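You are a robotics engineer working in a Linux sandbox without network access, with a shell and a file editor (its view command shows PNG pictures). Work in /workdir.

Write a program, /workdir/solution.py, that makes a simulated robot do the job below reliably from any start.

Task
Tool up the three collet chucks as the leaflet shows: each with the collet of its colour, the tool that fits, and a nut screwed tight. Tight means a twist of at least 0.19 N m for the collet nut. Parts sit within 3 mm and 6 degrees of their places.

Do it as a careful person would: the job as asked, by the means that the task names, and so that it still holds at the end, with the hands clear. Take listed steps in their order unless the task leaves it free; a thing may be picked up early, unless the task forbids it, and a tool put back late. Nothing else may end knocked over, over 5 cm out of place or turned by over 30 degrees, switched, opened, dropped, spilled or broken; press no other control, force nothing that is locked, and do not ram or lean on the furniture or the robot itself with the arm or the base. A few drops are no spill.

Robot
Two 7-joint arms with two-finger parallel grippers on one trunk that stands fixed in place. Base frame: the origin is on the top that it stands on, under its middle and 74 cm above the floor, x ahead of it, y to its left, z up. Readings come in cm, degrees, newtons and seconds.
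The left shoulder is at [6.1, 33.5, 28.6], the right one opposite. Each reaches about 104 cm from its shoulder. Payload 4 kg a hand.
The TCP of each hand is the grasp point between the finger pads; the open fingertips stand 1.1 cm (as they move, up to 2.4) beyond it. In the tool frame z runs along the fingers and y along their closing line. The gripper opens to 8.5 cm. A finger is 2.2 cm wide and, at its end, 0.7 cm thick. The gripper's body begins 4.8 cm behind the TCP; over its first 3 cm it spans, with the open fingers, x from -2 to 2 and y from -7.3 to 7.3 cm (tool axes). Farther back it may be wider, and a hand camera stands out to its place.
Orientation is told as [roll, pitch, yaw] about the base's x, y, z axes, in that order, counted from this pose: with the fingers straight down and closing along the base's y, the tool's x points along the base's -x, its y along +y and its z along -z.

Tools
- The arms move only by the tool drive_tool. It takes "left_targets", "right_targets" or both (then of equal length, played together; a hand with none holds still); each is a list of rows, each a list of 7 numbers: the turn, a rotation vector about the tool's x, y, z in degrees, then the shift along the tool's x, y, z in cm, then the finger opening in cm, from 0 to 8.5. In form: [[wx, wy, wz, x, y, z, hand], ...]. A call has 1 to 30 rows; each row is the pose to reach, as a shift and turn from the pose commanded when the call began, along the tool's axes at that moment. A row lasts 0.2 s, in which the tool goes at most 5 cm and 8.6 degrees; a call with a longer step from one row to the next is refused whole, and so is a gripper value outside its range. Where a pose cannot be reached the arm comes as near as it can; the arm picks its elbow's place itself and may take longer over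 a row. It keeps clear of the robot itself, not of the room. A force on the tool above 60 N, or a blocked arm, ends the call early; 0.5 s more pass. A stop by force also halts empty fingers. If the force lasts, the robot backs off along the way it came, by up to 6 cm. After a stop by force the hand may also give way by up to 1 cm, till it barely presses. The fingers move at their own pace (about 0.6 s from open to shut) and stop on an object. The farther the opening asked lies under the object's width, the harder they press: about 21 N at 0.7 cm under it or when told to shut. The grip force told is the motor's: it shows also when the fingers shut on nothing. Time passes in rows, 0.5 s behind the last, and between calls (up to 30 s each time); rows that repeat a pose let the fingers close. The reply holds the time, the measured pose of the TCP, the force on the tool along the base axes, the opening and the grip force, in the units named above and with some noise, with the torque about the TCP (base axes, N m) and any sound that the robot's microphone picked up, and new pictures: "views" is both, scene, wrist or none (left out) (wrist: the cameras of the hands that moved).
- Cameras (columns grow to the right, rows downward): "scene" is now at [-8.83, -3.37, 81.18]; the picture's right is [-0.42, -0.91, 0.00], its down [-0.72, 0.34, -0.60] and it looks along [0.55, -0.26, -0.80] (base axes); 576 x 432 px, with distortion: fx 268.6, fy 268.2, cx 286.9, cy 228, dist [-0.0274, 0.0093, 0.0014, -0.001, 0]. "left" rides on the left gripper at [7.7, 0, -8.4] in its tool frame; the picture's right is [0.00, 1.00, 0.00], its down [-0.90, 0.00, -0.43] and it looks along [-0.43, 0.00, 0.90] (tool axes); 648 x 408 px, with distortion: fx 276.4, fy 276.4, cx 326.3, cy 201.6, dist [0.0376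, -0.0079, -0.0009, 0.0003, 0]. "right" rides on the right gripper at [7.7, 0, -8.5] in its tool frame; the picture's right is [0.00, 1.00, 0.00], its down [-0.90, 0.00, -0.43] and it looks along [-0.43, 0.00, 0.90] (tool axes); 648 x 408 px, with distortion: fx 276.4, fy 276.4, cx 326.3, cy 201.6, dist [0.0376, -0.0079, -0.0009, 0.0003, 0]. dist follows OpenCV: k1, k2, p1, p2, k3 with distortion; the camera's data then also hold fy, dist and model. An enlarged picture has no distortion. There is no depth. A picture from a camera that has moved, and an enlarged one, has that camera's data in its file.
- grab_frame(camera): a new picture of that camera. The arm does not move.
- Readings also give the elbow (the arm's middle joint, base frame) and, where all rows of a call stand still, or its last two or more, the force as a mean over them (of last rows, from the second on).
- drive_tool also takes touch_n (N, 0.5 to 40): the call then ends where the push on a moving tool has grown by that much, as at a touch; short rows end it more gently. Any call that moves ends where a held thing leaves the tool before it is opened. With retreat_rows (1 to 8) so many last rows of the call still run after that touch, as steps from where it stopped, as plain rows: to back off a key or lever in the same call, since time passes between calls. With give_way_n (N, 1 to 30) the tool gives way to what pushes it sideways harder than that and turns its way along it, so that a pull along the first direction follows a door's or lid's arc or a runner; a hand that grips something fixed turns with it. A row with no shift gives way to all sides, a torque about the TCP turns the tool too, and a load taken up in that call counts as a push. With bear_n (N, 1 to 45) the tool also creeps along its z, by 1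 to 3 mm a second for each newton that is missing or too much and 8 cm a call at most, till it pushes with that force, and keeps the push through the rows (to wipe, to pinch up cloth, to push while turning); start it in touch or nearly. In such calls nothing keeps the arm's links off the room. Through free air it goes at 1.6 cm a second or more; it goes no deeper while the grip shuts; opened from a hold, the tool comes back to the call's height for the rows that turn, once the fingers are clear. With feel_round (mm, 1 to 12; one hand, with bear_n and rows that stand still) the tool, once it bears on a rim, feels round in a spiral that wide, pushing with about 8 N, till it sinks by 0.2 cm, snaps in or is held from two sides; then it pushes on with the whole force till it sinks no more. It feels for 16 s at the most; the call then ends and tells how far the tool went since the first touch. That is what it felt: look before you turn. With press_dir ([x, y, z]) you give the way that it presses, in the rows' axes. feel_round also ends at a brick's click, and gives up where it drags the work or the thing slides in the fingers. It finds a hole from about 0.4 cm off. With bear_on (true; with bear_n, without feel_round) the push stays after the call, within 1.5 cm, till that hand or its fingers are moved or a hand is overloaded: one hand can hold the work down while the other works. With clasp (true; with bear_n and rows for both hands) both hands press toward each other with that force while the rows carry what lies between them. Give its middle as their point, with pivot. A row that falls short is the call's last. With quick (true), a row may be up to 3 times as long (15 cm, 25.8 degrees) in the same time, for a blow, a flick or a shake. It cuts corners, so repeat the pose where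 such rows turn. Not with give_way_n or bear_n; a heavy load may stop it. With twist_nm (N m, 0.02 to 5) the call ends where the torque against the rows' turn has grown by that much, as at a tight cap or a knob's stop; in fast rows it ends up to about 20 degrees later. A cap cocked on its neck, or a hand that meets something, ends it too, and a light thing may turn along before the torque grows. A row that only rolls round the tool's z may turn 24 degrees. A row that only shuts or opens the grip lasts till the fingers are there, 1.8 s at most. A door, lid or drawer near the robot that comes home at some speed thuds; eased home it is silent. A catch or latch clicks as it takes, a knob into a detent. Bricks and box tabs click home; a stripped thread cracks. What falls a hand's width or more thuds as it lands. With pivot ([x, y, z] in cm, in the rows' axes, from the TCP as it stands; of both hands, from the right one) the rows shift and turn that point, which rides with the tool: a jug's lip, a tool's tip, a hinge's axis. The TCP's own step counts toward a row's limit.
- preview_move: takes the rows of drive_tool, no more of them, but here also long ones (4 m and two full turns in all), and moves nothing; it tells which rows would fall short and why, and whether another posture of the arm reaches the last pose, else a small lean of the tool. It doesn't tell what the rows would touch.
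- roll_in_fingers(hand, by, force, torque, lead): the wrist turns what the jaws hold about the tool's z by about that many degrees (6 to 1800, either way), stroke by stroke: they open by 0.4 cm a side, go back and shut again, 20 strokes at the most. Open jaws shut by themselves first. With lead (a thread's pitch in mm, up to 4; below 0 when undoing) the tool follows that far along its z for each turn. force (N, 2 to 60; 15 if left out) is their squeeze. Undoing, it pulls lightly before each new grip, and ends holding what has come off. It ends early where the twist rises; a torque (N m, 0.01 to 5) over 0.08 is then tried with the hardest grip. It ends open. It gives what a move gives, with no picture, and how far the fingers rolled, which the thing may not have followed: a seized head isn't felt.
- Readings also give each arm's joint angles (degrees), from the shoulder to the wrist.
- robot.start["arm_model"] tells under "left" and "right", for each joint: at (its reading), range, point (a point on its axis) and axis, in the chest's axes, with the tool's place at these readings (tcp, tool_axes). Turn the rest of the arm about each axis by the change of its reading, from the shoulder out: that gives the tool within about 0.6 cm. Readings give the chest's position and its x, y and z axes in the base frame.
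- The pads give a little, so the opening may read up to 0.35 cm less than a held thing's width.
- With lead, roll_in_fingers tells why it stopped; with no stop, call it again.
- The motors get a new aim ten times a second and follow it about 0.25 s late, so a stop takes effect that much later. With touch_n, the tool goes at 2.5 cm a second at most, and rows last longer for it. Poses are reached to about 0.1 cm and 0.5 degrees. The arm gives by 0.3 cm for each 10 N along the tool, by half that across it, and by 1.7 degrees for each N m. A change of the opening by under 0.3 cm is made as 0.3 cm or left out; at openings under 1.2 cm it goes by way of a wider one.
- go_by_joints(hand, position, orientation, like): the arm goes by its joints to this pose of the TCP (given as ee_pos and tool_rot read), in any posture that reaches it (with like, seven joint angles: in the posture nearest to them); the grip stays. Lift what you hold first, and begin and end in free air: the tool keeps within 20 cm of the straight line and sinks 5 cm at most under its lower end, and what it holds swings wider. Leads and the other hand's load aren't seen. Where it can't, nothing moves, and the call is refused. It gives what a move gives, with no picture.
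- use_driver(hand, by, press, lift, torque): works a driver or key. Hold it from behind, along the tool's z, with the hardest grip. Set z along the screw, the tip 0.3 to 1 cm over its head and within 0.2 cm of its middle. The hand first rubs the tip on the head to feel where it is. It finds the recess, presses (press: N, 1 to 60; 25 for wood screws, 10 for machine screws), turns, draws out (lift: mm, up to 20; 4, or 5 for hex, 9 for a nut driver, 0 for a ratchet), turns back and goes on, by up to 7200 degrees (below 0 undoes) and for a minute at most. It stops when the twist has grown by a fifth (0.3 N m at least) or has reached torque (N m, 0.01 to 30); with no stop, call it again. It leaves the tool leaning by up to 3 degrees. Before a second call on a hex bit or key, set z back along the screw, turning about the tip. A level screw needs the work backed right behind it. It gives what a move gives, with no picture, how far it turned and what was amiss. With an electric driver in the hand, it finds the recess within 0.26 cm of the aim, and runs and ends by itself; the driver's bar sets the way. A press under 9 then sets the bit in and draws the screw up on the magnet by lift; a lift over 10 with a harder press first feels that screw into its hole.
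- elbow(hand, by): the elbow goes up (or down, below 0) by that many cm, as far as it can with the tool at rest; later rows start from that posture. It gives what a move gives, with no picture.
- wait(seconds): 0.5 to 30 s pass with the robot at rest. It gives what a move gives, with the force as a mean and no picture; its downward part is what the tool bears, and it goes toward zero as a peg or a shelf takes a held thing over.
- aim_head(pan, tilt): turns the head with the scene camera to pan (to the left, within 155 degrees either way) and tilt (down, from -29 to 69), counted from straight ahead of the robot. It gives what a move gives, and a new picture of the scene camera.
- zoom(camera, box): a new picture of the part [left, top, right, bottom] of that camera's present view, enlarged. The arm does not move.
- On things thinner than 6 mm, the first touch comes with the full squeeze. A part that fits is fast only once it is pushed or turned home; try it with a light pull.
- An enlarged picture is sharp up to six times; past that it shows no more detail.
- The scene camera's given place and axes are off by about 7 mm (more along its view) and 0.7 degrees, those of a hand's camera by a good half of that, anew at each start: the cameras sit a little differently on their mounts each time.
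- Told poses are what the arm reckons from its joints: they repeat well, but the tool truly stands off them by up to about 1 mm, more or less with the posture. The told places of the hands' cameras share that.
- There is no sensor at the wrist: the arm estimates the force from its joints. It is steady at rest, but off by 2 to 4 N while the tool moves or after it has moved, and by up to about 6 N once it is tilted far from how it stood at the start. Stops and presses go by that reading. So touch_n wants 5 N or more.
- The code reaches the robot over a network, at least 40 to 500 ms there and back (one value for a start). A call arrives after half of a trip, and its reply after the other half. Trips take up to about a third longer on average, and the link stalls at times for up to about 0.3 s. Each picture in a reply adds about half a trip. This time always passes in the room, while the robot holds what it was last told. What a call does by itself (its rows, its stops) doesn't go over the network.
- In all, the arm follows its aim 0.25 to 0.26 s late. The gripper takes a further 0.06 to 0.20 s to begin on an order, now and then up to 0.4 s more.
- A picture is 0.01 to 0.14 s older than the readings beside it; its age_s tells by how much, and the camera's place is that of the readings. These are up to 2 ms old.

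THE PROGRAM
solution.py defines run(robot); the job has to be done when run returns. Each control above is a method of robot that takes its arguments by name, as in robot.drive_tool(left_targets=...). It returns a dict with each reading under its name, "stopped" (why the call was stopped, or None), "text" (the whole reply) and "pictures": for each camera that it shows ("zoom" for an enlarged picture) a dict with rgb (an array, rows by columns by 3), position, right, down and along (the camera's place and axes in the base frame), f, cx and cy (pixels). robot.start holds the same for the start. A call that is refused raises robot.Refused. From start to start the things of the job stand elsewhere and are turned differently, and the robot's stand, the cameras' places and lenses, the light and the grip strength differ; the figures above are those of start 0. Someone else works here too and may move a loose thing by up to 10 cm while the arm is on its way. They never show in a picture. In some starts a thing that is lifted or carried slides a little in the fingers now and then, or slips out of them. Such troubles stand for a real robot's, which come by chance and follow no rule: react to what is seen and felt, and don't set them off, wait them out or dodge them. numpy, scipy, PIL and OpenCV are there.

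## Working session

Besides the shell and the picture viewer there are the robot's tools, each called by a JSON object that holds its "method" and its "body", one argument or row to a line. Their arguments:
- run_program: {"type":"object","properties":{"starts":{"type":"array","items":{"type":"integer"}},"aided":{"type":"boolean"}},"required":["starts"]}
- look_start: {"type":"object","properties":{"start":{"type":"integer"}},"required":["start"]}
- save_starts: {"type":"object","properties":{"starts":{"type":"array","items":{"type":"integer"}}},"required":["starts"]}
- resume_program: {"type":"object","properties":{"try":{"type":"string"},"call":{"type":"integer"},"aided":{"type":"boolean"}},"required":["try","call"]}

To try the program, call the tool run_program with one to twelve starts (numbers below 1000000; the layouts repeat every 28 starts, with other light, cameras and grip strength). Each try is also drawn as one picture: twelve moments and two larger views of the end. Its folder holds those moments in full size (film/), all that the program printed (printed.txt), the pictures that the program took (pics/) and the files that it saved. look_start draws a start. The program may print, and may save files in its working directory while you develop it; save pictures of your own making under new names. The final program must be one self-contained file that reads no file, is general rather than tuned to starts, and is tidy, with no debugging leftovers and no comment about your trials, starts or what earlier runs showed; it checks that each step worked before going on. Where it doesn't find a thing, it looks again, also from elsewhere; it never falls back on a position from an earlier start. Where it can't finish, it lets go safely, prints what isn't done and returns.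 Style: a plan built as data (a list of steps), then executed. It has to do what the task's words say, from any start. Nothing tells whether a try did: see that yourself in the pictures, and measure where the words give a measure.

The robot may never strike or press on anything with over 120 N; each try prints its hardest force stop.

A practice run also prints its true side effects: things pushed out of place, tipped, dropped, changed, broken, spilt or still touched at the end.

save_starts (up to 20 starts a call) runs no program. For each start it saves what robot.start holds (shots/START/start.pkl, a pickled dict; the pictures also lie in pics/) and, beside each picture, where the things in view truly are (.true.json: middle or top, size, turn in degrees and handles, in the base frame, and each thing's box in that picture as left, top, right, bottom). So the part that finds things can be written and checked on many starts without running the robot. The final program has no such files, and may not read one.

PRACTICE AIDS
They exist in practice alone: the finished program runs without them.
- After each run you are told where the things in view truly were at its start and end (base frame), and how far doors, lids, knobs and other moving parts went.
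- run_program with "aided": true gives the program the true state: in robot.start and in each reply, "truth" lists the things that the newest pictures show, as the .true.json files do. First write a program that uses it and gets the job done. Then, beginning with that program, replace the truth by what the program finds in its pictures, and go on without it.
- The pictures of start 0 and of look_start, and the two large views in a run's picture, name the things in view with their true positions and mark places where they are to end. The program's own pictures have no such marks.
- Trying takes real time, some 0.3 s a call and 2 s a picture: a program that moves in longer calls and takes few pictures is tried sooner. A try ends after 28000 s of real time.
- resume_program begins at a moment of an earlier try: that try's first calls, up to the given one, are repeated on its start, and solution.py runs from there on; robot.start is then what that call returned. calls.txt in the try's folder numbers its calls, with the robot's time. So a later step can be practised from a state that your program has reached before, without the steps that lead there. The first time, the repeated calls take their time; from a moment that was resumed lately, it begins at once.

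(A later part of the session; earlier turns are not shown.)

View /workdir/pics/a.png

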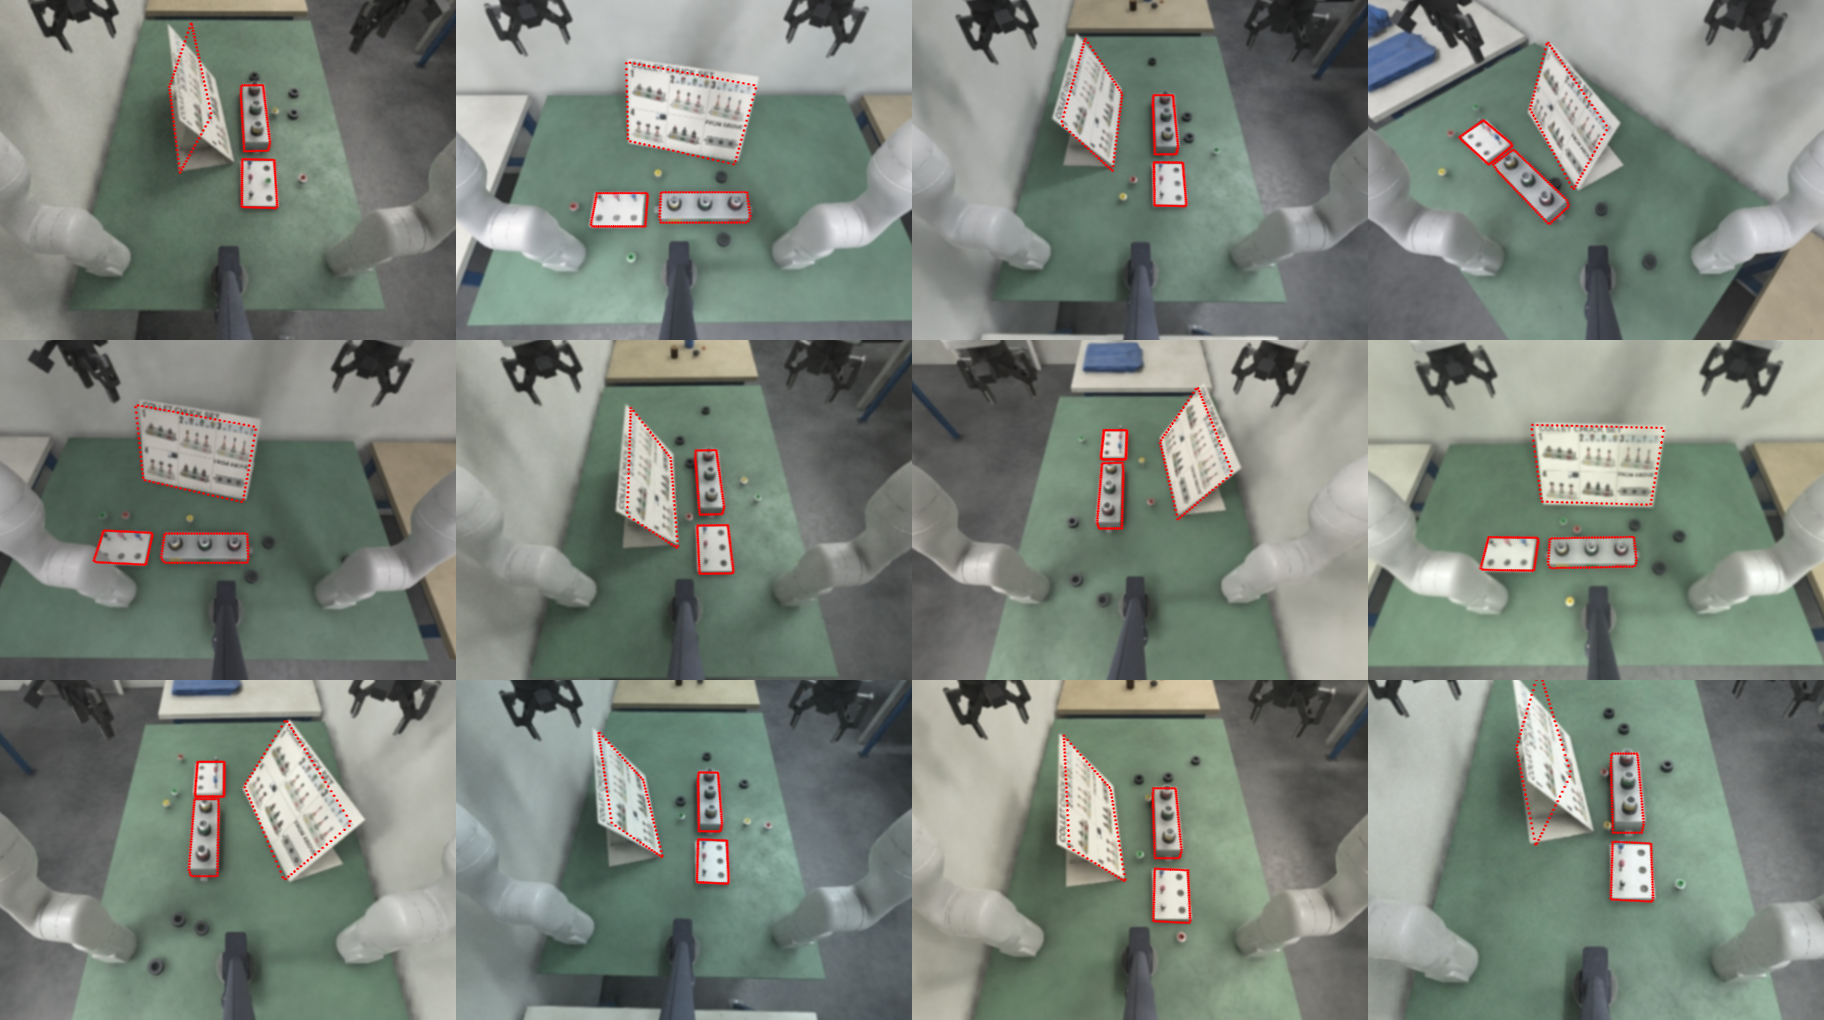

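```bash
cd /workdir; ls; ls src dev; cat src/00_head.py; cat src/10_parts.py
```

```text
dev
pics
runs
shots
solution.py
src
start0
dev:
c1.py
e1.py
e2.py
e3.py
e4.py
e5.py
k0.py
kin0.py
lib0.py
mont.py
r1.py
r2.py
rect.py
t1.py
t2.py

src:
00_head.py
10_parts.py
20_vision.py
"""Tool up three collet chucks: collets, then tools, then nuts screwed tight.

Lengths are in cm and angles in radians unless a name says degrees; places are in the base frame.
The head camera maps the bench, the hand cameras are calibrated on the chucks and measure every
part before it is taken, while it is held and after it is placed.
"""
from collections import namedtuple
from dataclasses import dataclass, field
from itertools import product

import cv2
import numpy as np
from scipy.optimize import least_squares
from scipy.spatial.transform import Rotation


class Trouble(Exception):
    """A step did not go as it should; the text tells what was seen or felt."""


# ---------------------------------------------------------------------------------- geometry

AHEAD, LEFT, UP = np.eye(3)
FINGERS_DOWN = np.diag([-1.0, 1.0, -1.0])
DEG = np.pi / 180


def norm(v):
    return np.linalg.norm(v, axis=-1)


def unit(v):
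    return v / np.maximum(norm(v), 1e-9)[..., None]


def inverse(rot):
    return np.swapaxes(rot, -1, -2)


def apply(rot, v):
    return (rot @ np.asarray(v, float)[..., None])[..., 0]


def turn(vector):
    """Rotation matrices of rotation vectors."""
    vector = np.asarray(vector, float)
    return Rotation.from_rotvec(vector.reshape(-1, 3)).as_matrix().reshape(vector.shape[:-1] + (3, 3))


def turn_about(axis, angle):
    return turn(np.asarray(angle, float)[..., None] * axis)


def turn_vector(rot):
    return Rotation.from_matrix(rot.reshape(-1, 3, 3)).as_rotvec().reshape(rot.shape[:-2] + (3,))


def turn_between(a, b):
    """The smallest rotation that takes direction a to direction b."""
    across = np.cross(a, b)
    return turn_about(unit(across) if norm(across) > 1e-6 else LEFT, np.arctan2(norm(across), a @ b))


def slant(axis):
    """Angle between an axis and the vertical."""
    return np.arccos(np.clip(axis[2], -1, 1))


def hand_rotation(yaw, tilt):
    """Hand axes with a level closing line; a positive tilt lowers the camera's side."""
    return turn_about(UP, yaw) @ turn_about(LEFT, -np.asarray(tilt, float)) @ FINGERS_DOWN


def grid(*ranges):
    return np.stack(np.meshgrid(*ranges, indexing="ij"), -1).reshape(-1, len(ranges)).astype(float)


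def rings(*circles, count=64):
    """Points on circles about the z axis, each given as (radius, height)."""
    angle = np.linspace(0, 2 * np.pi, count, endpoint=False)
    return np.vstack([np.stack([r * np.cos(angle), r * np.sin(angle), 0 * angle + z], -1) for r, z in circles])


def box_corners(size):
    return grid([-0.5, 0.5], [-0.5, 0.5], [0, 1]) * size


@dataclass
class Pose:
    place: np.ndarray
    rot: np.ndarray = field(default_factory=lambda: np.eye(3))

    @property
    def axis(self):
        return self.rot[..., 2]

    def to_world(self, points):
        return self.place + np.asarray(points, float) @ inverse(self.rot)

    def to_local(self, points):
        return (points - self.place) @ self.rot

    def then(self, inner):
        return Pose(self.place + apply(self.rot, inner.place), self.rot @ inner.rot)

    def undone(self):
        return Pose(-apply(inverse(self.rot), self.place), inverse(self.rot))

    def shifted(self, by):
        return Pose(self.place + by, self.rot)

    def __getitem__(self, index):
        return Pose(self.place[index], self.rot[index])


def upright(x, y, z=0.0, yaw=0.0):
    return Pose(np.array([x, y, z], float), turn_about(UP, yaw))


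# ------------------------------------------------------------------------------- the parts

# An outline is the edge of the convex hull of its points. The cue names the picture in which the
# inside is brighter than the outside; where it lies behind one of the hiders it is not looked for.
Outline = namedtuple("Outline", "points cue hiders", defaults=((),))

CHUCK_PITCH = 9.5
FLANGE_TOP = 6.4
RIM_HEIGHT = 9.4
CAP_HEIGHT = 10.6
THREAD_LEAD_MM = 1.5
TIGHT_NM = 0.19

BLOCK_SIZE = np.array([28.0, 8.6, 5.0])
STAND_SIZE = np.array([17.0, 11.0, 1.8])
LEAFLET_WIDTH, LEAFLET_DEPTH, LEAFLET_HEIGHT, LEAFLET_LEAN = 42.0, 19.3, 26.5, 12.4

NOSE = rings((1.65, 0), (1.65, RIM_HEIGHT - FLANGE_TOP))
FLANGE = [Outline(rings((2.3, 0), (2.3, BLOCK_SIZE[2] - FLANGE_TOP)), "dark", (NOSE,))]


@dataclass(frozen=True, eq=False)
class Kind:
    """A body of revolution; heights count from its foot."""
    name: str
    mark: str          # the colour by which it is found ...
    mark_height: float  # ... and where that is
    profile: tuple     # (radius, height) of its convex hull
    outlines: tuple
    grip_height: float
    grip_width: float
    bite: float        # how far the fingertips reach past the grip height
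    seat: float        # height of its foot when it is home in a chuck
    floor: float       # what the fingertips stay above when they put it there
    lying: float       # slant of its axis when it lies on its side

    @property
    def length(self):
        return max(z for _, z in self.profile)

    @property
    def radius(self):
        return max(r for r, _ in self.profile)


def collet(colour):
    cap = rings((1.0, 2.9), (1.0, 3.3), (0.92, 3.4))
    cone = rings((0.95, 0), (1.26, 2.45), (1.26, 2.7), (1.0, 2.9))
    return Kind(f"{colour} collet", colour, 3.2, ((0.95, 0), (1.26, 2.45), (1.26, 2.7), (0.95, 3.4)),
                (Outline(cap, colour), Outline(cone, "any", (cap,))),
                grip_height=2.55, grip_width=2.5, bite=0.8, seat=7.2, floor=RIM_HEIGHT, lying=83 * DEG)


def tool(name, mark, shank_radius, head, nose=(), lying=86 * DEG):
    """A tool with a head in one colour, on top of which there may be a steel nose."""
    head_points, shank = rings(*head), rings((shank_radius - 0.04, 0), (shank_radius, 0.04), (shank_radius, 4.5))
    steel = [rings(*piece) for piece in nose]
    outlines = [Outline(head_points, mark, tuple(steel)), Outline(shank, "any", (head_points,))]
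    outlines += [Outline(piece, "any", tuple(steel[i + 1:])) for i, piece in enumerate(steel)]
    profile = ((shank_radius, 0),) + head + sum(nose, ())
    return Kind(name, mark, 5.5, profile, tuple(outlines), grip_height=5.25, grip_width=2 * max(head)[0],
                bite=0.7, seat=6.6, floor=CAP_HEIGHT, lying=lying)


NUT_BODY = ((2.05, 0), (2.05, 1.9), (1.98, 2.0))
NUT = Kind("nut", "dark", 1.2, NUT_BODY, (Outline(rings(*NUT_BODY), "nut"), Outline(rings((1.1, 2.0)), "any")),
           grip_height=1.0, grip_width=4.15, bite=0.6, seat=8.6, floor=FLANGE_TOP, lying=90 * DEG)
NUT_START = 9.2  # height of a nut's foot when it rests on the start of the thread

# What the leaflet shows: by the colour of the chuck, its collet and the tool whose shank fits that.
COLLETS = {colour: collet(colour) for colour in ("yellow", "green", "red")}
TOOLS = {
    "yellow": tool("grinding point", "pink", 0.3, ((0.7, 4.52), (0.75, 4.6), (0.75, 6.2), (0.3, 7.0))),
    "green": tool("deburring brush", "blue", 0.4, ((0.45, 4.35), (0.75, 4.6), (0.75, 6.0), (0.66, 7.0))),
    "red": tool("edge finder", "black", 0.5, ((0.7, 4.4), (0.7, 6.0)),
                nose=(((0.5, 6.0), (0.5, 6.45)), ((0.2, 6.45), (0.2, 7.0))), lying=87 * DEG),
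}
```

```bash
cd /workdir; cat src/20_vision.py; cat dev/kin0.py; cat dev/t1.py dev/t2.py
```

```text
# ---------------------------------------------------------------------------------- vision

def ramp(value, low, high):
    return np.clip((value - low) / (high - low), 0, 1)


class View:
    """One picture without distortion, with its camera's pose corrected for the mount's error."""

    def __init__(self, picture, mount_error):
        self.focal = np.array([picture["f"], picture.get("fy", picture["f"])], float)
        self.centre = np.array([picture["cx"], picture["cy"]], float)
        rgb = np.ascontiguousarray(picture["rgb"])
        self.size = np.array(rgb.shape[1::-1])
        if picture.get("dist") is not None:
            lens = np.diag([*self.focal, 1.0])
            lens[:2, 2] = self.centre
            maps = cv2.initUndistortRectifyMap(lens, np.array(picture["dist"], float), None, lens,
                                               rgb.shape[1::-1], cv2.CV_32FC1)
            rgb = cv2.remap(rgb, *maps, cv2.INTER_LINEAR, borderMode=cv2.BORDER_REPLICATE)
        self.rgb = cv2.GaussianBlur(rgb.astype(np.float32), (0, 0), 1.0)
        axes = np.array([picture["right"], picture["down"], picture["along"]], float).T
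        self.told = Pose(np.array(picture["position"], float), Rotation.from_matrix(axes).as_matrix())
        self.mount_error = mount_error
        self.layers = {}

    @property
    def camera(self):
        return corrected(self.told, self.mount_error)

    def project(self, points):
        local = self.camera.to_local(points)
        return self.centre + self.focal * local[..., :2] / np.maximum(local[..., 2:], 0.5)

    def ray(self, pixel):
        return unit(self.camera.rot @ np.append((pixel - self.centre) / self.focal, 1))

    def shows(self, pixels, border=0):
        return np.all((pixels >= border) & (pixels <= self.size - 1 - border), -1)

    def pixels_per_cm(self, point):
        return self.focal[0] / max(self.camera.to_local(point)[2], 1.0)

    def layer(self, name):
        if name not in self.layers:
            self.layers[name] = np.asarray(self._make_layer(name), np.float32)
        return self.layers[name]

    def _make_layer(self, name):
        """Cues, which step by about one at an edge, and memberships ('is ...') from zero to one."""
        r, g, b = np.moveaxis(self.rgb, -1, 0)
        if not name.startswith("is "):
            return {"yellow": lambda: (np.minimum(r, g) - b) / 70, "green": lambda: (g - r) / 45,
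                    "red": lambda: (r - g) / 70, "pink": lambda: (r - g) / 55, "blue": lambda: (b - r) / 55,
                    "dark": lambda: -g / 55, "black": lambda: -g / 45, "any": lambda: self.rgb / 45,
                    "plain": lambda: (r + b - 2 * g) / 25, "nut": lambda: (r + b - 2.3 * g) / 35}[name]()
        over_red, over_blue = np.log((g + 6) / (r + 6)), np.log((g + 6) / (b + 6))
        green, cool = over_red + over_blue, over_red - over_blue
        bench = ramp(green, 0.13, 0.21) * ramp(green, 0.7, 0.55) * ramp(np.abs(cool), 0.45, 0.35)
        level = np.median(g[bench > 0.5]) if np.mean(bench > 0.5) > 0.03 else 115.0
        dark = ramp(g / level, 0.5, 0.38)
        return {"is bench": lambda: bench * (1 - dark),
                "is dark": lambda: np.maximum(dark, ramp(green, 0.14, 0.06) * ramp(g / level, 0.85, 0.65))
                * ramp(np.abs(cool), 0.5, 0.35) * ramp(green, 0.7, 0.55),
                "is pale": lambda: ramp(green, 0.2, 0.12) * ramp(np.abs(cool), 0.35, 0.25) * ramp(g / level, 0.6, 0.9),
                "is yellow": lambda: ramp(over_blue, 0.35, 0.55) * ramp(over_red, 0.12, 0.04) * ramp(over_red, -0.55, -0.4),
                "is green": lambda: ramp(green, 0.6, 0.8) * ramp(over_red, 0.3, 0.42) * ramp(over_blue, 0.1, 0.2),
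                "is red": lambda: ramp(over_red, -0.2, -0.36) * ramp(over_blue, 0.4, 0.3),
                "is blue": lambda: ramp(cool, 0.4, 0.6) * ramp(over_blue, -0.05, -0.2)}[name]()

    def sample(self, name, pixels):
        """A layer at pixels of any shape: the nearest value for many, interpolated for few."""
        layer = self.layer(name)
        if pixels.size > 40000:
            column, row = np.moveaxis(np.clip(np.rint(pixels), 0, self.size - 1).astype(np.int32), -1, 0)
            return layer[row, column]
        values = cv2.remap(layer, pixels.reshape(1, -1, 2).astype(np.float32), None, cv2.INTER_LINEAR,
                           borderMode=cv2.BORDER_REPLICATE)
        return values.reshape(pixels.shape[:-1] + layer.shape[2:])

    def hull(self, points):
        """The convex hull of points in the picture: its corners' indices and pixels."""
        pixels = self.project(points)
        index = cv2.convexHull(pixels.astype(np.float32), returnPoints=False)[:, 0]
        return index, pixels[index]


def corrected(camera, mount_error):
    return camera.then(Pose(mount_error[:3], turn(mount_error[3:])))


def outward_normals(corners):
    side = np.roll(corners, -1, 0) - corners
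    normal = unit(np.stack([side[:, 1], -side[:, 0]], -1))
    return normal * np.sign(np.sum(normal * (corners - corners.mean(0))))


def trace(view, outline, pose, hiders=(), count=80):
    """Evenly spread visible points of an outline: in its own frame, as pixels, and their normals."""
    index, corners = view.hull(pose.to_world(outline.points))
    length = norm(np.roll(corners, -1, 0) - corners)
    ends = np.cumsum(length)
    along = (np.arange(count) + 0.5) / count * ends[-1]
    side = np.searchsorted(ends, along)
    share = ((ends[side] - along) / length[side])[:, None]
    points = share * outline.points[index][side] + (1 - share) * outline.points[np.roll(index, -1)][side]
    pixels = view.project(pose.to_world(points))
    visible = view.shows(pixels, 3)
    for hider in [pose.to_world(h) for h in outline.hiders] + list(hiders):
        around = view.hull(hider)[1]
        visible &= np.max(np.sum((pixels[:, None] - around) * outward_normals(around), -1), 1) > 2
    return points[visible], pixels[visible], outward_normals(corners)[side][visible]


def contrast(view, cue, pixels, normals, gap):
    """How much the cue falls across an edge, from gap pixels inside to gap pixels outside."""
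    step = view.sample(cue, pixels - gap * normals) - view.sample(cue, pixels + gap * normals)
    return norm(step) / 1.7 if cue == "any" else step


def find_edges(view, cue, pixels, normals, reach):
    """Along each normal, the offset of the clearest edge within reach, and its strength."""
    offsets = np.linspace(-reach, reach, 25)
    places = pixels[:, None] + offsets[:, None] * normals[:, None]
    strength = contrast(view, cue, places, normals[:, None], max(1.5, reach / 8))
    rows = np.arange(len(pixels))
    peak = (strength[:, 1:-1] >= strength[:, :-2]) & (strength[:, 1:-1] > strength[:, 2:])
    rank = peak * np.tanh(2 * strength[:, 1:-1]) * (1 - 0.5 * np.abs(offsets[1:-1]) / reach)
    best = 1 + np.argmax(rank, 1)
    before, top, after = (strength[rows, best + k] for k in (-1, 0, 1))
    between = np.clip(0.5 * (before - after) / np.minimum(before - 2 * top + after, -1e-6), -1, 1)
    return offsets[best] + between * (offsets[1] - offsets[0]), np.where(rank.max(1) > 0, top, 0)


def slide(view, outlines, pose, shifts, hiders=()):
    """The pose after that one of the shifts which best lays the outlines on edges, and its score."""
    middle = pose.to_world(outlines[0].points.mean(0))
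    moves = view.project(middle + shifts) - view.project(middle)
    gap = max(1.5, 0.14 * view.pixels_per_cm(middle))
    score = np.zeros(len(shifts))
    for outline in outlines:
        _, pixels, normals = trace(view, outline, pose, hiders, count=40)
        if len(pixels):
            step = contrast(view, outline.cue, pixels + moves[:, None], normals, gap)
            score += np.tanh(1.5 * step).mean(1) * (0.4 if outline.cue == "any" else 1)
    return pose.shifted(shifts[np.argmax(score)]), score.max()


def level_shifts(reach, step=0.12):
    steps = np.arange(-reach, reach + step / 2, step)
    shifts = grid(steps, steps, [0])
    return shifts[norm(shifts) <= reach + step / 2]


def fit(views, outlines, pose, spread, reach=0.3, hiders=()):
    """Lay outlines on the pictures' edges, which are sought up to reach (cm) away.

    spread tells how far the pose may be off: three shifts and three turns along the base's axes.
    Returns the pose and, for each outline, the share of it that was found.
    """
    spread = np.asarray(spread, float)
    pivot = outlines[0].points.mean(0)
    first, change = pose, np.zeros(6)

    def moved(by):
        rot = turn(by[3:] * spread[3:]) @ first.rot
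        return Pose(first.to_world(pivot) + by[:3] * spread[:3] - rot @ pivot, rot)

    for narrowing in (1, 0.6, 0.35, 0.2, 0.1, 0.1):
        slopes, gaps, weights, owners = [np.zeros((0, 6))], [[]], [[]], [[]]
        for view, (number, outline) in product(views, enumerate(outlines)):
            points, pixels, normals = trace(view, outline, pose, hiders)
            if not len(points):
                continue
            window = max(4.0, narrowing * reach * view.pixels_per_cm(pose.to_world(pivot)))
            offset, strength = find_edges(view, outline.cue, pixels, normals, window)
            nudged = [view.project(moved(change + 1e-3 * step).to_world(points)) for step in np.eye(6)]
            slopes.append(np.sum((np.array(nudged) - pixels) * normals, -1).T / 1e-3 * 4 / window)
            gaps.append(offset * 4 / window)
            weights.append(ramp(strength, 0.06, 0.25))
            owners.append(np.full(len(points), number))
        slopes, gaps, weights, owners = (np.concatenate(x) for x in (slopes, gaps, weights, owners))
        step = np.zeros(6)
        for tolerance in (6, 3, 2, 1.5):
            trust = weights / (1 + ((gaps - slopes @ step) / tolerance) ** 2) ** 2 / 6
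            step = np.linalg.solve(slopes.T * trust @ slopes + np.eye(6), slopes.T * trust @ gaps - change)
        change = change + step
        pose = moved(change)
    found = (weights > 0.5) & (np.abs(gaps - slopes @ step) < 1.8)
    return pose, [found[owners == n].sum() / max(np.sum(owners == n), 15) for n in range(len(outlines))]


def match_template(view, template, places):
    """The level pose at which a template's points, by layer, best meet what the picture shows."""
    def best_of(xy, yaws):
        scores = np.zeros((len(yaws), len(xy)))
        for (i, yaw), (layer, weight, points) in product(enumerate(yaws), template):
            pixels = view.project(np.pad(xy, ((0, 0), (0, 1)))[:, None] + points @ turn_about(UP, yaw).T)
            scores[i] += weight * np.mean(view.sample(layer, pixels) * view.shows(pixels), 1)
        i, j = np.unravel_index(np.argmax(scores), scores.shape)
        return xy[j], yaws[i], scores[i, j]

    xy, yaw, _ = best_of(places, np.arange(0, 360, 6) * DEG)
    near = np.arange(-2.5, 2.6, 0.25)
    xy, yaw, score = best_of(xy + grid(near, near), yaw + np.arange(-6, 6.1, 1) * DEG)
    return upright(*xy, yaw=yaw), score / sum(max(weight, 0) for _, weight, _ in template)


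def border(size, margin, height, count=7):
    """Points along a rectangle that lies margin outside one of that size."""
    x, y = size[:2] / 2 + margin
    return np.vstack([grid(np.linspace(-x, x, count), [-y, y], [height]), grid([-x, x], [-y / 2, 0, y / 2], [height])])


def leaflet_face(across, up):
    """Points of the leaflet's face, by their shares of its half width and of its height."""
    shares = grid(across, up)
    return np.outer(shares[:, 0], [LEAFLET_WIDTH / 2, 0, 0]) + np.outer(shares[:, 1], [0, LEAFLET_LEAN, LEAFLET_HEIGHT])


CHUCK_ROW = grid([-CHUCK_PITCH, 0, CHUCK_PITCH], [0], [0])
BLOCK_TEMPLATE = [
    ("is pale", 1, border(BLOCK_SIZE, -0.9, BLOCK_SIZE[2])),
    ("is dark", 1, (CHUCK_ROW[:, None] + rings((2.0, FLANGE_TOP - 0.4), count=8)).reshape(-1, 3)),
    ("is bench", 1, border(BLOCK_SIZE, 2.0, BLOCK_SIZE[2] / 2))]
STAND_TEMPLATE = [
    ("is pale", 1, border(STAND_SIZE, -0.9, STAND_SIZE[2])),
    ("is pale", 0.5, grid([-3, 3], [-3, 0, 3], [STAND_SIZE[2]])),
    ("is bench", 1, border(STAND_SIZE, 1.4, STAND_SIZE[2] / 2))]
LEAFLET_TEMPLATE = [
    ("is pale", 1, leaflet_face(np.linspace(-0.94, 0.94, 9), [0.07])),
    ("is pale", 1, leaflet_face([-0.94, 0, 0.94], [0.25, 0.5, 0.75, 0.92])),
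    ("is bench", 1, grid(np.linspace(-0.5, 0.5, 9) * LEAFLET_WIDTH, [-1.8], [0])),
    ("is bench", 1, grid([-LEAFLET_WIDTH / 2 - 2, LEAFLET_WIDTH / 2 + 2], [0, 1.5, 3], [0]))]


UP=np.array([0.,0,1])
def unit(v): return v/np.maximum(np.linalg.norm(v,axis=-1,keepdims=True),1e-9)
def turn(v):
    v=np.asarray(v,float)
    return Rot.from_rotvec(v.reshape(-1,3)).as_matrix().reshape(v.shape[:-1]+(3,3))
def turn_vector(R):
    return Rot.from_matrix(R.reshape(-1,3,3)).as_rotvec().reshape(R.shape[:-2]+(3,))
def tr(R): return np.swapaxes(R,-1,-2)
def app(R,v): return (R@v[...,None])[...,0]
def zyz(R,flip):
    a=np.arctan2(R[...,1,2],R[...,0,2]); b=np.arccos(np.clip(R[...,2,2],-1,1)); c=np.arctan2(R[...,2,1],-R[...,2,0])
    e=np.stack([a+flip*np.pi,b*(1-2*flip),c+flip*np.pi],-1)
    return (e+np.pi)%(2*np.pi)-np.pi
class Chain:
    def __init__(s,start,h):
        m=start['arm_model'][h]
        R=np.array(start['chest axes'],float).T; t=np.array(start['chest position'],float)
        s.points=[];s.axes=[]
        for at,p,a in zip(np.radians(m['at']),np.array(m['point']),unit(np.array(m['axis']))):
            s.points.append(R@p+t); s.axes.append(R@a)
            b=turn(-at*a); t=t+R@(p-b@p); R=R@b
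        s.points=np.array(s.points); s.axes=np.array(s.axes)
        s.tcp=R@m['tcp']+t; s.tool=Rot.from_matrix(R@np.array(m['tool_axes']).T).as_matrix()
        s.lo,s.hi=np.radians(m['range']).T
    def forward(s,q):
        R=np.broadcast_to(np.eye(3),q.shape[:-1]+(3,3)); t=np.zeros(q.shape[:-1]+(3,)); P=[];A=[]
        for i in range(7):
            p=s.points[i]; P.append(R@p+t); A.append(R@s.axes[i])
            R=R@turn(q[...,i,None]*s.axes[i]); t=P[-1]-R@p
        return R@s.tcp+t,R@s.tool,np.stack(P,-2),np.stack(A,-2)
    def refine(s,q,p,R,n=6):
        for _ in range(n):
            p0,Rq,P,A=s.forward(q)
            e=np.concatenate([p-p0,30*turn_vector(R@tr(Rq))],-1)
            J=np.concatenate([np.cross(A,p0[...,None,:]-P),30*A],-1)
            dq=app(J,np.linalg.solve(tr(J)@J+np.eye(6),e[...,None])[...,0])
            q=q+dq*np.minimum(1,0.4/np.maximum(np.abs(dq).max(-1,keepdims=True),1e-9))
        return q,np.linalg.norm(e,axis=-1)
    def seed(s,p,R,sw,f2=0,f6=0):
        L1,L2,L3=[np.linalg.norm(x) for x in (s.points[3]-s.points[1],s.points[5]-s.points[3],s.tcp-s.points[5])]
        v=p-L3*R[...,2]-s.points[1]; d=np.linalg.norm(v,axis=-1); u=unit(v)
        q4=np.arccos(np.clip((d*d-L1*L1-L2*L2)/(2*L1*L2),-1,1)); be=np.arccos(np.clip((L1*L1+d*d-L2*L2)/(2*L1*d),-1,1))[...,None]
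        n=unit(UP-u[...,2:]*u); sw=np.asarray(sw)[...,None]; n=n*np.cos(sw)+np.cross(u,n)*np.sin(sw)
        e=u*np.cos(be)+n*np.sin(be); x=u*np.sin(be)-n*np.cos(be)
        U=np.stack([x,np.cross(e,x),e],-1)
        W=tr(U@turn(q4[...,None]*np.array([0,1.,0])))@R@s.tool.T
        q=np.concatenate([zyz(U,f2),q4[...,None],zyz(W,f6)],-1)
        return q*np.sign(s.axes[:,1]+s.axes[:,2])
def ik(ch,p,R,q0,sws=(0,10,-10,20,-20,30,-30,45,-45)):
    best=None
    for sw in sws:
      for f2 in (0,1):
        for f6 in (0,1):
            q,e=ch.refine(ch.seed(np.array(p,float),R,np.radians(sw),f2,f6),np.array(p,float),R)
            if e<0.05 and (q>ch.lo+0.1).all() and (q<ch.hi-0.1).all():
                c=abs(sw)*0.1+np.abs(q[[0,2,4]]).sum()
                if best is None or c<best[0]: best=(c,q)
    return best[1]
def gj(b,h,p,R):
    ch=Chain(b.r.start,h); q=ik(ch,p,R,None)
    print('want',np.degrees(q).round(1))
    b.call('go_by_joints',hand=h,position=[float(x) for x in p],orientation=[float(x) for x in to_rpy(R)],like=[float(x) for x in np.degrees(q)])
    b.show(h,'gj')
    print('   fk',ch.forward(np.radians(b.last[h+'_joint angles']))[0].round(2))
import glob,pickle,json,time,sys
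for f in ('00_head','10_parts','20_vision'): exec(open(f'src/{f}.py').read())
np.set_printoptions(precision=2,suppress=True)
L=lambda f: pickle.load(open(f,'rb'))
def draw(view,outlines,pose,im=None,col=(0,0,255),hiders=()):
    if im is None: im=np.ascontiguousarray(view.rgb[...,::-1].astype(np.uint8))
    for o in outlines:
        for p in trace(view,o,pose,hiders)[1]: cv2.circle(im,tuple(int(x*16) for x in p),10,col,-1,cv2.LINE_AA,4)
    return im
exec(open('dev/t1.py').read())
ims=[]
for d in sorted(glob.glob('runs/011_*')):
    s=int(d.split('start')[1]); v=View(L(d+'/sc.pkl'),np.zeros(6)); t0=time.time()
    T={t['name']:t for t in json.load(open(f'shots/{s}/pics/000_scene.true.json'))['things']}
    P=grid(np.arange(-30,130,1.5),np.arange(-90,90,1.5)); px=v.project(np.pad(P,((0,0),(0,1))))
    b=v.sample('is bench',px)*v.shows(px)
    m=(b>0.5).reshape(-1,120).astype(np.uint8); m=cv2.morphologyEx(m,cv2.MORPH_OPEN,np.ones((3,3),np.uint8))
    n,lab,st,_=cv2.connectedComponentsWithStats(m); keep=np.isin(lab,1+np.flatnonzero(st[1:,4]>150)).ravel()
    rect=cv2.minAreaRect(P[keep].astype(np.float32)); bench=upright(*rect[0],yaw=rect[2]*DEG); half=np.array(rect[1])/2
    ins=np.all(np.abs(bench.to_local(np.pad(P,((0,0),(0,1))))[:,:2])<half-2,1)
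    near=cv2.dilate(1-m,np.ones((5,5),np.uint8)).ravel()>0
    out=[];im=None
    for tm,pts in ((BLOCK_TEMPLATE,box_corners(BLOCK_SIZE)),(STAND_TEMPLATE,box_corners(STAND_SIZE)),(LEAFLET_TEMPLATE,leaflet_face([-1,1],[0,1]))):
        pose,sc=match_template(v,tm,P[ins&near]); out.append((pose,sc)); im=draw(v,[Outline(pts,'plain')],pose,im)
    ims.append(im[60:400,60:516])
    lf=out[2][0]; c=lf.to_world([0,LEAFLET_DEPTH/2,0])
    print(s,np.array(rect[1]),'%.1fs'%(time.time()-t0),[(p.place[:2].round(1).tolist(),round(float(np.degrees(turn_vector(p.rot)[2]))),round(float(sc),2)) for p,sc in out],'leaf err',(c-T['leaflet']['centre'])[:2],T['leaflet']['yaw'])
cv2.imwrite('pics/a.png',np.vstack([np.hstack(ims[i:i+4]) for i in range(0,12,4)]))
```

```bash
cd /workdir; cat dev/lib0.py dev/e5.py; cat shots/0/pics/000_scene.true.json | head -c 2500; ls runs; ls runs/009_start0 runs/007_start0 runs/005_start0 runs/011_start1
```

```text
import numpy as np, cv2, pickle, json
from scipy.spatial.transform import Rotation as Rot
R0=np.diag([-1.,1,-1])
def rpy(a): return Rot.from_euler('xyz',a,degrees=True).as_matrix()@R0
def to_rpy(R): return Rot.from_matrix(R@R0.T).as_euler('xyz',degrees=True)
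class B:
    def __init__(s,robot):
        s.r=robot; s.last=robot.start; s.grip={'left':8.5,'right':8.5}; s.n=0; s.log=[]
    def pose(s,h): return np.array(s.last[h+'_ee_pos']),rpy(s.last[h+'_tool_rot'])
    def call(s,name,**k):
        r=getattr(s.r,name)(**k)
        if 'left_ee_pos' in r: s.last=r
        return r
    def show(s,h,tag=''):
        l=s.last
        print(tag,'t',l['t'],l[h+'_ee_pos'],l[h+'_tool_rot'],'F',l[h+'_force'],'T',l[h+'_ft_torque'],'w',l[h+'_gripper_width'],l[h+'_grasp_force'],l['stopped'])
        ex=[x for x in l['text'].split('\n') if not x.startswith(('left_','right_','chest','head pan','t:','right joints allow','left joints allow'))]
        if ex: print('    >>',ex)
    def move(s,h,p=None,R=None,grip=None,step=4.,ang=8.,**k):
        p0,Ra=s.pose(h)
        p=p0 if p is None else np.array(p,float); R=Ra if R is None else R
        if grip is not None: s.grip[h]=grip
        d=Ra.T@(p-p0); w=Rot.from_matrix(Ra.T@R).as_rotvec(degrees=True)
        n=int(max(1,np.ceil(np.linalg.norm(d)/step),np.ceil(np.linalg.norm(w)/ang)))
        if n>30:
            f=30/n
            s.move(h,p0+f*0.99*(p-p0),Ra@Rot.from_rotvec(w*f*0.99,degrees=True).as_matrix(),None,step,ang)
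            return s.move(h,p,R,None,step,ang,**k)
        rows=[[*(w*i/n),*(d*i/n),s.grip[h]] for i in range(1,n+1)]
        return s.call('drive_tool',**{h+'_targets':[[float(x) for x in r] for r in rows]},**k)
    def fingers(s,h,g):
        s.grip[h]=g
        return s.call('drive_tool',**{h+'_targets':[[0,0,0,0,0,0,g]]})
    def keep(s,name,p,h=None):
        d=dict(p); d['read']={k:v for k,v in s.last.items() if k not in('pictures','text','arm_model')}
        pickle.dump(d,open(name+'.pkl','wb'))
        cv2.imwrite(name+'.png',p['rgb'][:,:,::-1])
    def shot(s,cam,name):
        r=s.call('grab_frame',camera=cam); p=r['pictures'][cam]; s.keep(name,p); s.__dict__['pic_'+cam]=p; return p
    def zoom_at(s,cam,P,size,name):
        if cam=='scene':
            p=s.__dict__.get('pic_scene') or s.r.start['pictures']['scene']; C=p['position']; A=np.array([p['right'],p['down'],p['along']])
        else:
            p=s.r.start['pictures'][cam]; q,R=s.pose(cam)
            q0=np.array(s.r.start[cam+'_ee_pos']); Rs=rpy(s.r.start[cam+'_tool_rot'])
            C=q+R@Rs.T@(p['position']-q0); A=np.array([p['right'],p['down'],p['along']])@Rs@R.T
        c=A@(np.array(P)-C); u=p['cx']+p['f']*c[0]/c[2]; v=p['cy']+p['f']*c[1]/c[2]
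        hw=p['f']*size/2/c[2]; H,W=p['rgb'].shape[:2]
        box=[max(0,u-hw),max(0,v-hw),min(W,u+hw),min(H,v+hw)]
        r=s.call('zoom',camera=cam,box=[int(x) for x in box]); z=r['pictures']['zoom']; s.keep(name,z); 
        return z
def goq(b,h,q):
    ch=Chain(b.r.start,h); p,R,_,_=ch.forward(np.radians(q))
    b.call('go_by_joints',hand=h,position=[float(x) for x in p],orientation=[float(x) for x in to_rpy(R)],like=[float(x) for x in q]); b.show(h,'gq'); print(b.last[h+'_joint angles'])
def run(robot):
    b=B(robot)
    for h in ('left','right'):
        q7=robot.start[h+'_joint angles'][6]
        goq(b,h,[5,8,0,72,0,100,q7])
    r=b.call('aim_head',pan=0,tilt=60); b.keep('sc',r['pictures']['scene'])
    for i in range(3):
        for j in range(3):
            x=60+j*140; y=50+i*110
            r=b.call('zoom',camera='scene',box=[x,y,x+176,y+132]); b.keep('t%d%d'%(i,j),r['pictures']['zoom'])
    for h in ('left','right'): b.shot(h,h)
    b.fingers('right',0); b.show('right'); b.fingers('left',0); b.show('left')
{"time_s": 0.0, "things": [{"name": "yellow collet", "centre": [27.8, 3.0, 1.7], "size": [2.5, 2.5, 3.4], "yaw": 118.0, "tilt": 0, "foot_top_z": [0.0, 3.4], "box": [212, 301, 222, 311]}, {"name": "grinding point", "centre": [30.0, -7.0, 3.9], "size": [1.5, 1.5, 7.0], "yaw": 0.0, "tilt": 0, "foot_top_z": [0.4, 7.4], "box": [242, 278, 247, 289]}, {"name": "green collet", "centre": [22.3, -22.9, 1.7], "size": [2.5, 2.5, 3.4], "yaw": -16.0, "tilt": 0, "foot_top_z": [0.0, 3.4], "box": [298, 283, 306, 293]}, {"name": "deburring brush", "centre": [35.5, -7.0, 3.9], "size": [1.5, 1.5, 7.0], "yaw": 0.0, "tilt": 0, "foot_top_z": [0.4, 7.4], "box": [236, 263, 242, 275]}, {"name": "red collet", "centre": [53.2, -19.8, 1.7], "size": [2.5, 2.5, 3.4], "yaw": -89.0, "tilt":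 0, "foot_top_z": [0.0, 3.4], "box": [254, 218, 261, 227]}, {"name": "edge finder", "centre": [24.5, -7.0, 3.9], "size": [1.4, 1.4, 7.0], "yaw": 0.0, "tilt": 0, "foot_top_z": [0.4, 7.4], "box": [249, 294, 254, 304]}, {"name": "collet nut", "centre": [57.1, -27.4, 1.0], "size": [4.2, 4.2, 2.0], "yaw": -13.0, "tilt": 0, "foot_top_z": [0.0, 2.0], "box": [267, 205, 277, 215]}, {"name": "collet nut", "centre": [85.4, -17.6, 1.0], "size": [4.2, 4.2, 2.0], "yaw": 15.0, "tilt": 0, "foot_top_z": [0.0, 2.0], "box": [222, 168, 231, 178]}, {"name": "collet nut", "centre": [83.0, -9.5, 1.0], "size": [4.2, 4.2, 2.0], "yaw": -51.0, "tilt": 0, "foot_top_z": [0.0, 2.0], "box": [205, 177, 216, 187]}, {"name": "leaflet", "centre": [61.1, 20.6, 13.3], "size": [42.0, 19.3, 26.5], "yaw": -13.0, "tilt": 0, "foot_top_z": [0.0, 26.5], "box": [65, 153, 176, 308]}]}002_start1
004_start15
005_start0
006_start0
007_start0
008_start0
009_start0
010_start0
011_start1
011_start11
011_start12
011_start13
011_start15
011_start2
011_start20
011_start23
011_start25
011_start6
011_start7
011_start9
runs/005_start0:
calls.txt
film
film.png
n0.pkl
n0.png
n0_c.pkl
n0_c.png
n0_z.pkl
n0_z.png
pics
printed.txt
s0.pkl
s0.png
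s0_c.pkl
s0_c.png
s0_col.pkl
s0_col.png
s1.pkl
s1.png
s1_0.pkl
s1_0.png
s1_1.pkl
s1_1.png
s1_2.pkl
s1_2.png
solution.py
v0.pkl
v0.png
v0_0.pkl
v0_0.png
v0_1.pkl
v0_1.png
v0_2.pkl
v0_2.png
v1.pkl
v1.png
v1_0.pkl
v1_0.png
v1_1.pkl
v1_1.png
v1_2.pkl
v1_2.png
v2.pkl
v2.png
v2_0.pkl
v2_0.png
v2_1.pkl
v2_1.png
v2_2.pkl
v2_2.png

runs/007_start0:
Ga.pkl
Ga.png
Gb.pkl
Gb.png
c00.pkl
c00.png
c01.pkl
c01.png
c02.pkl
c02.png
c03.pkl
c03.png
c04.pkl
c04.png
c05.pkl
c05.png
c06.pkl
c06.png
c07.pkl
c07.png
calls.txt
film
film.png
ga_85.pkl
ga_85.png
gb_00.pkl
gb_00.png
gb_15.pkl
gb_15.png
gb_25.pkl
gb_25.png
gb_33.pkl
gb_33.png
gb_42.pkl
gb_42.png
gb_52.pkl
gb_52.png
gb_65.pkl
gb_65.png
gb_85.pkl
gb_85.png
own00.pkl
own00.png
own15.pkl
own15.png
own25.pkl
own25.png
own33.pkl
own33.png
own42.pkl
own42.png
own52.pkl
own52.png
own65.pkl
own65.png
own85.pkl
own85.png
pics
printed.txt
sc.pkl
sc.png
solution.py

runs/009_start0:
c_above.pkl
c_above.png
c_in.pkl
c_in.png
calls.txt
film
film.png
held_c.pkl
held_c.png
held_n.pkl
held_n.png
held_t.pkl
held_t.png
n_above.pkl
n_above.png
n_done.pkl
n_done.png
n_on.pkl
n_on.png
pics
printed.txt
solution.py
t_above.pkl
t_above.png
t_in.pkl
t_in.png

runs/011_start1:
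calls.txt
film
film.png
left.pkl
left.png
pics
printed.txt
right.pkl
right.png
sc.pkl
sc.png
solution.py
t00.pkl
t00.png
t01.pkl
t01.png
t02.pkl
t02.png
t10.pkl
t10.png
t11.pkl
t11.png
t12.pkl
t12.png
t20.pkl
t20.png
t21.pkl
t21.png
t22.pkl
t22.png
```

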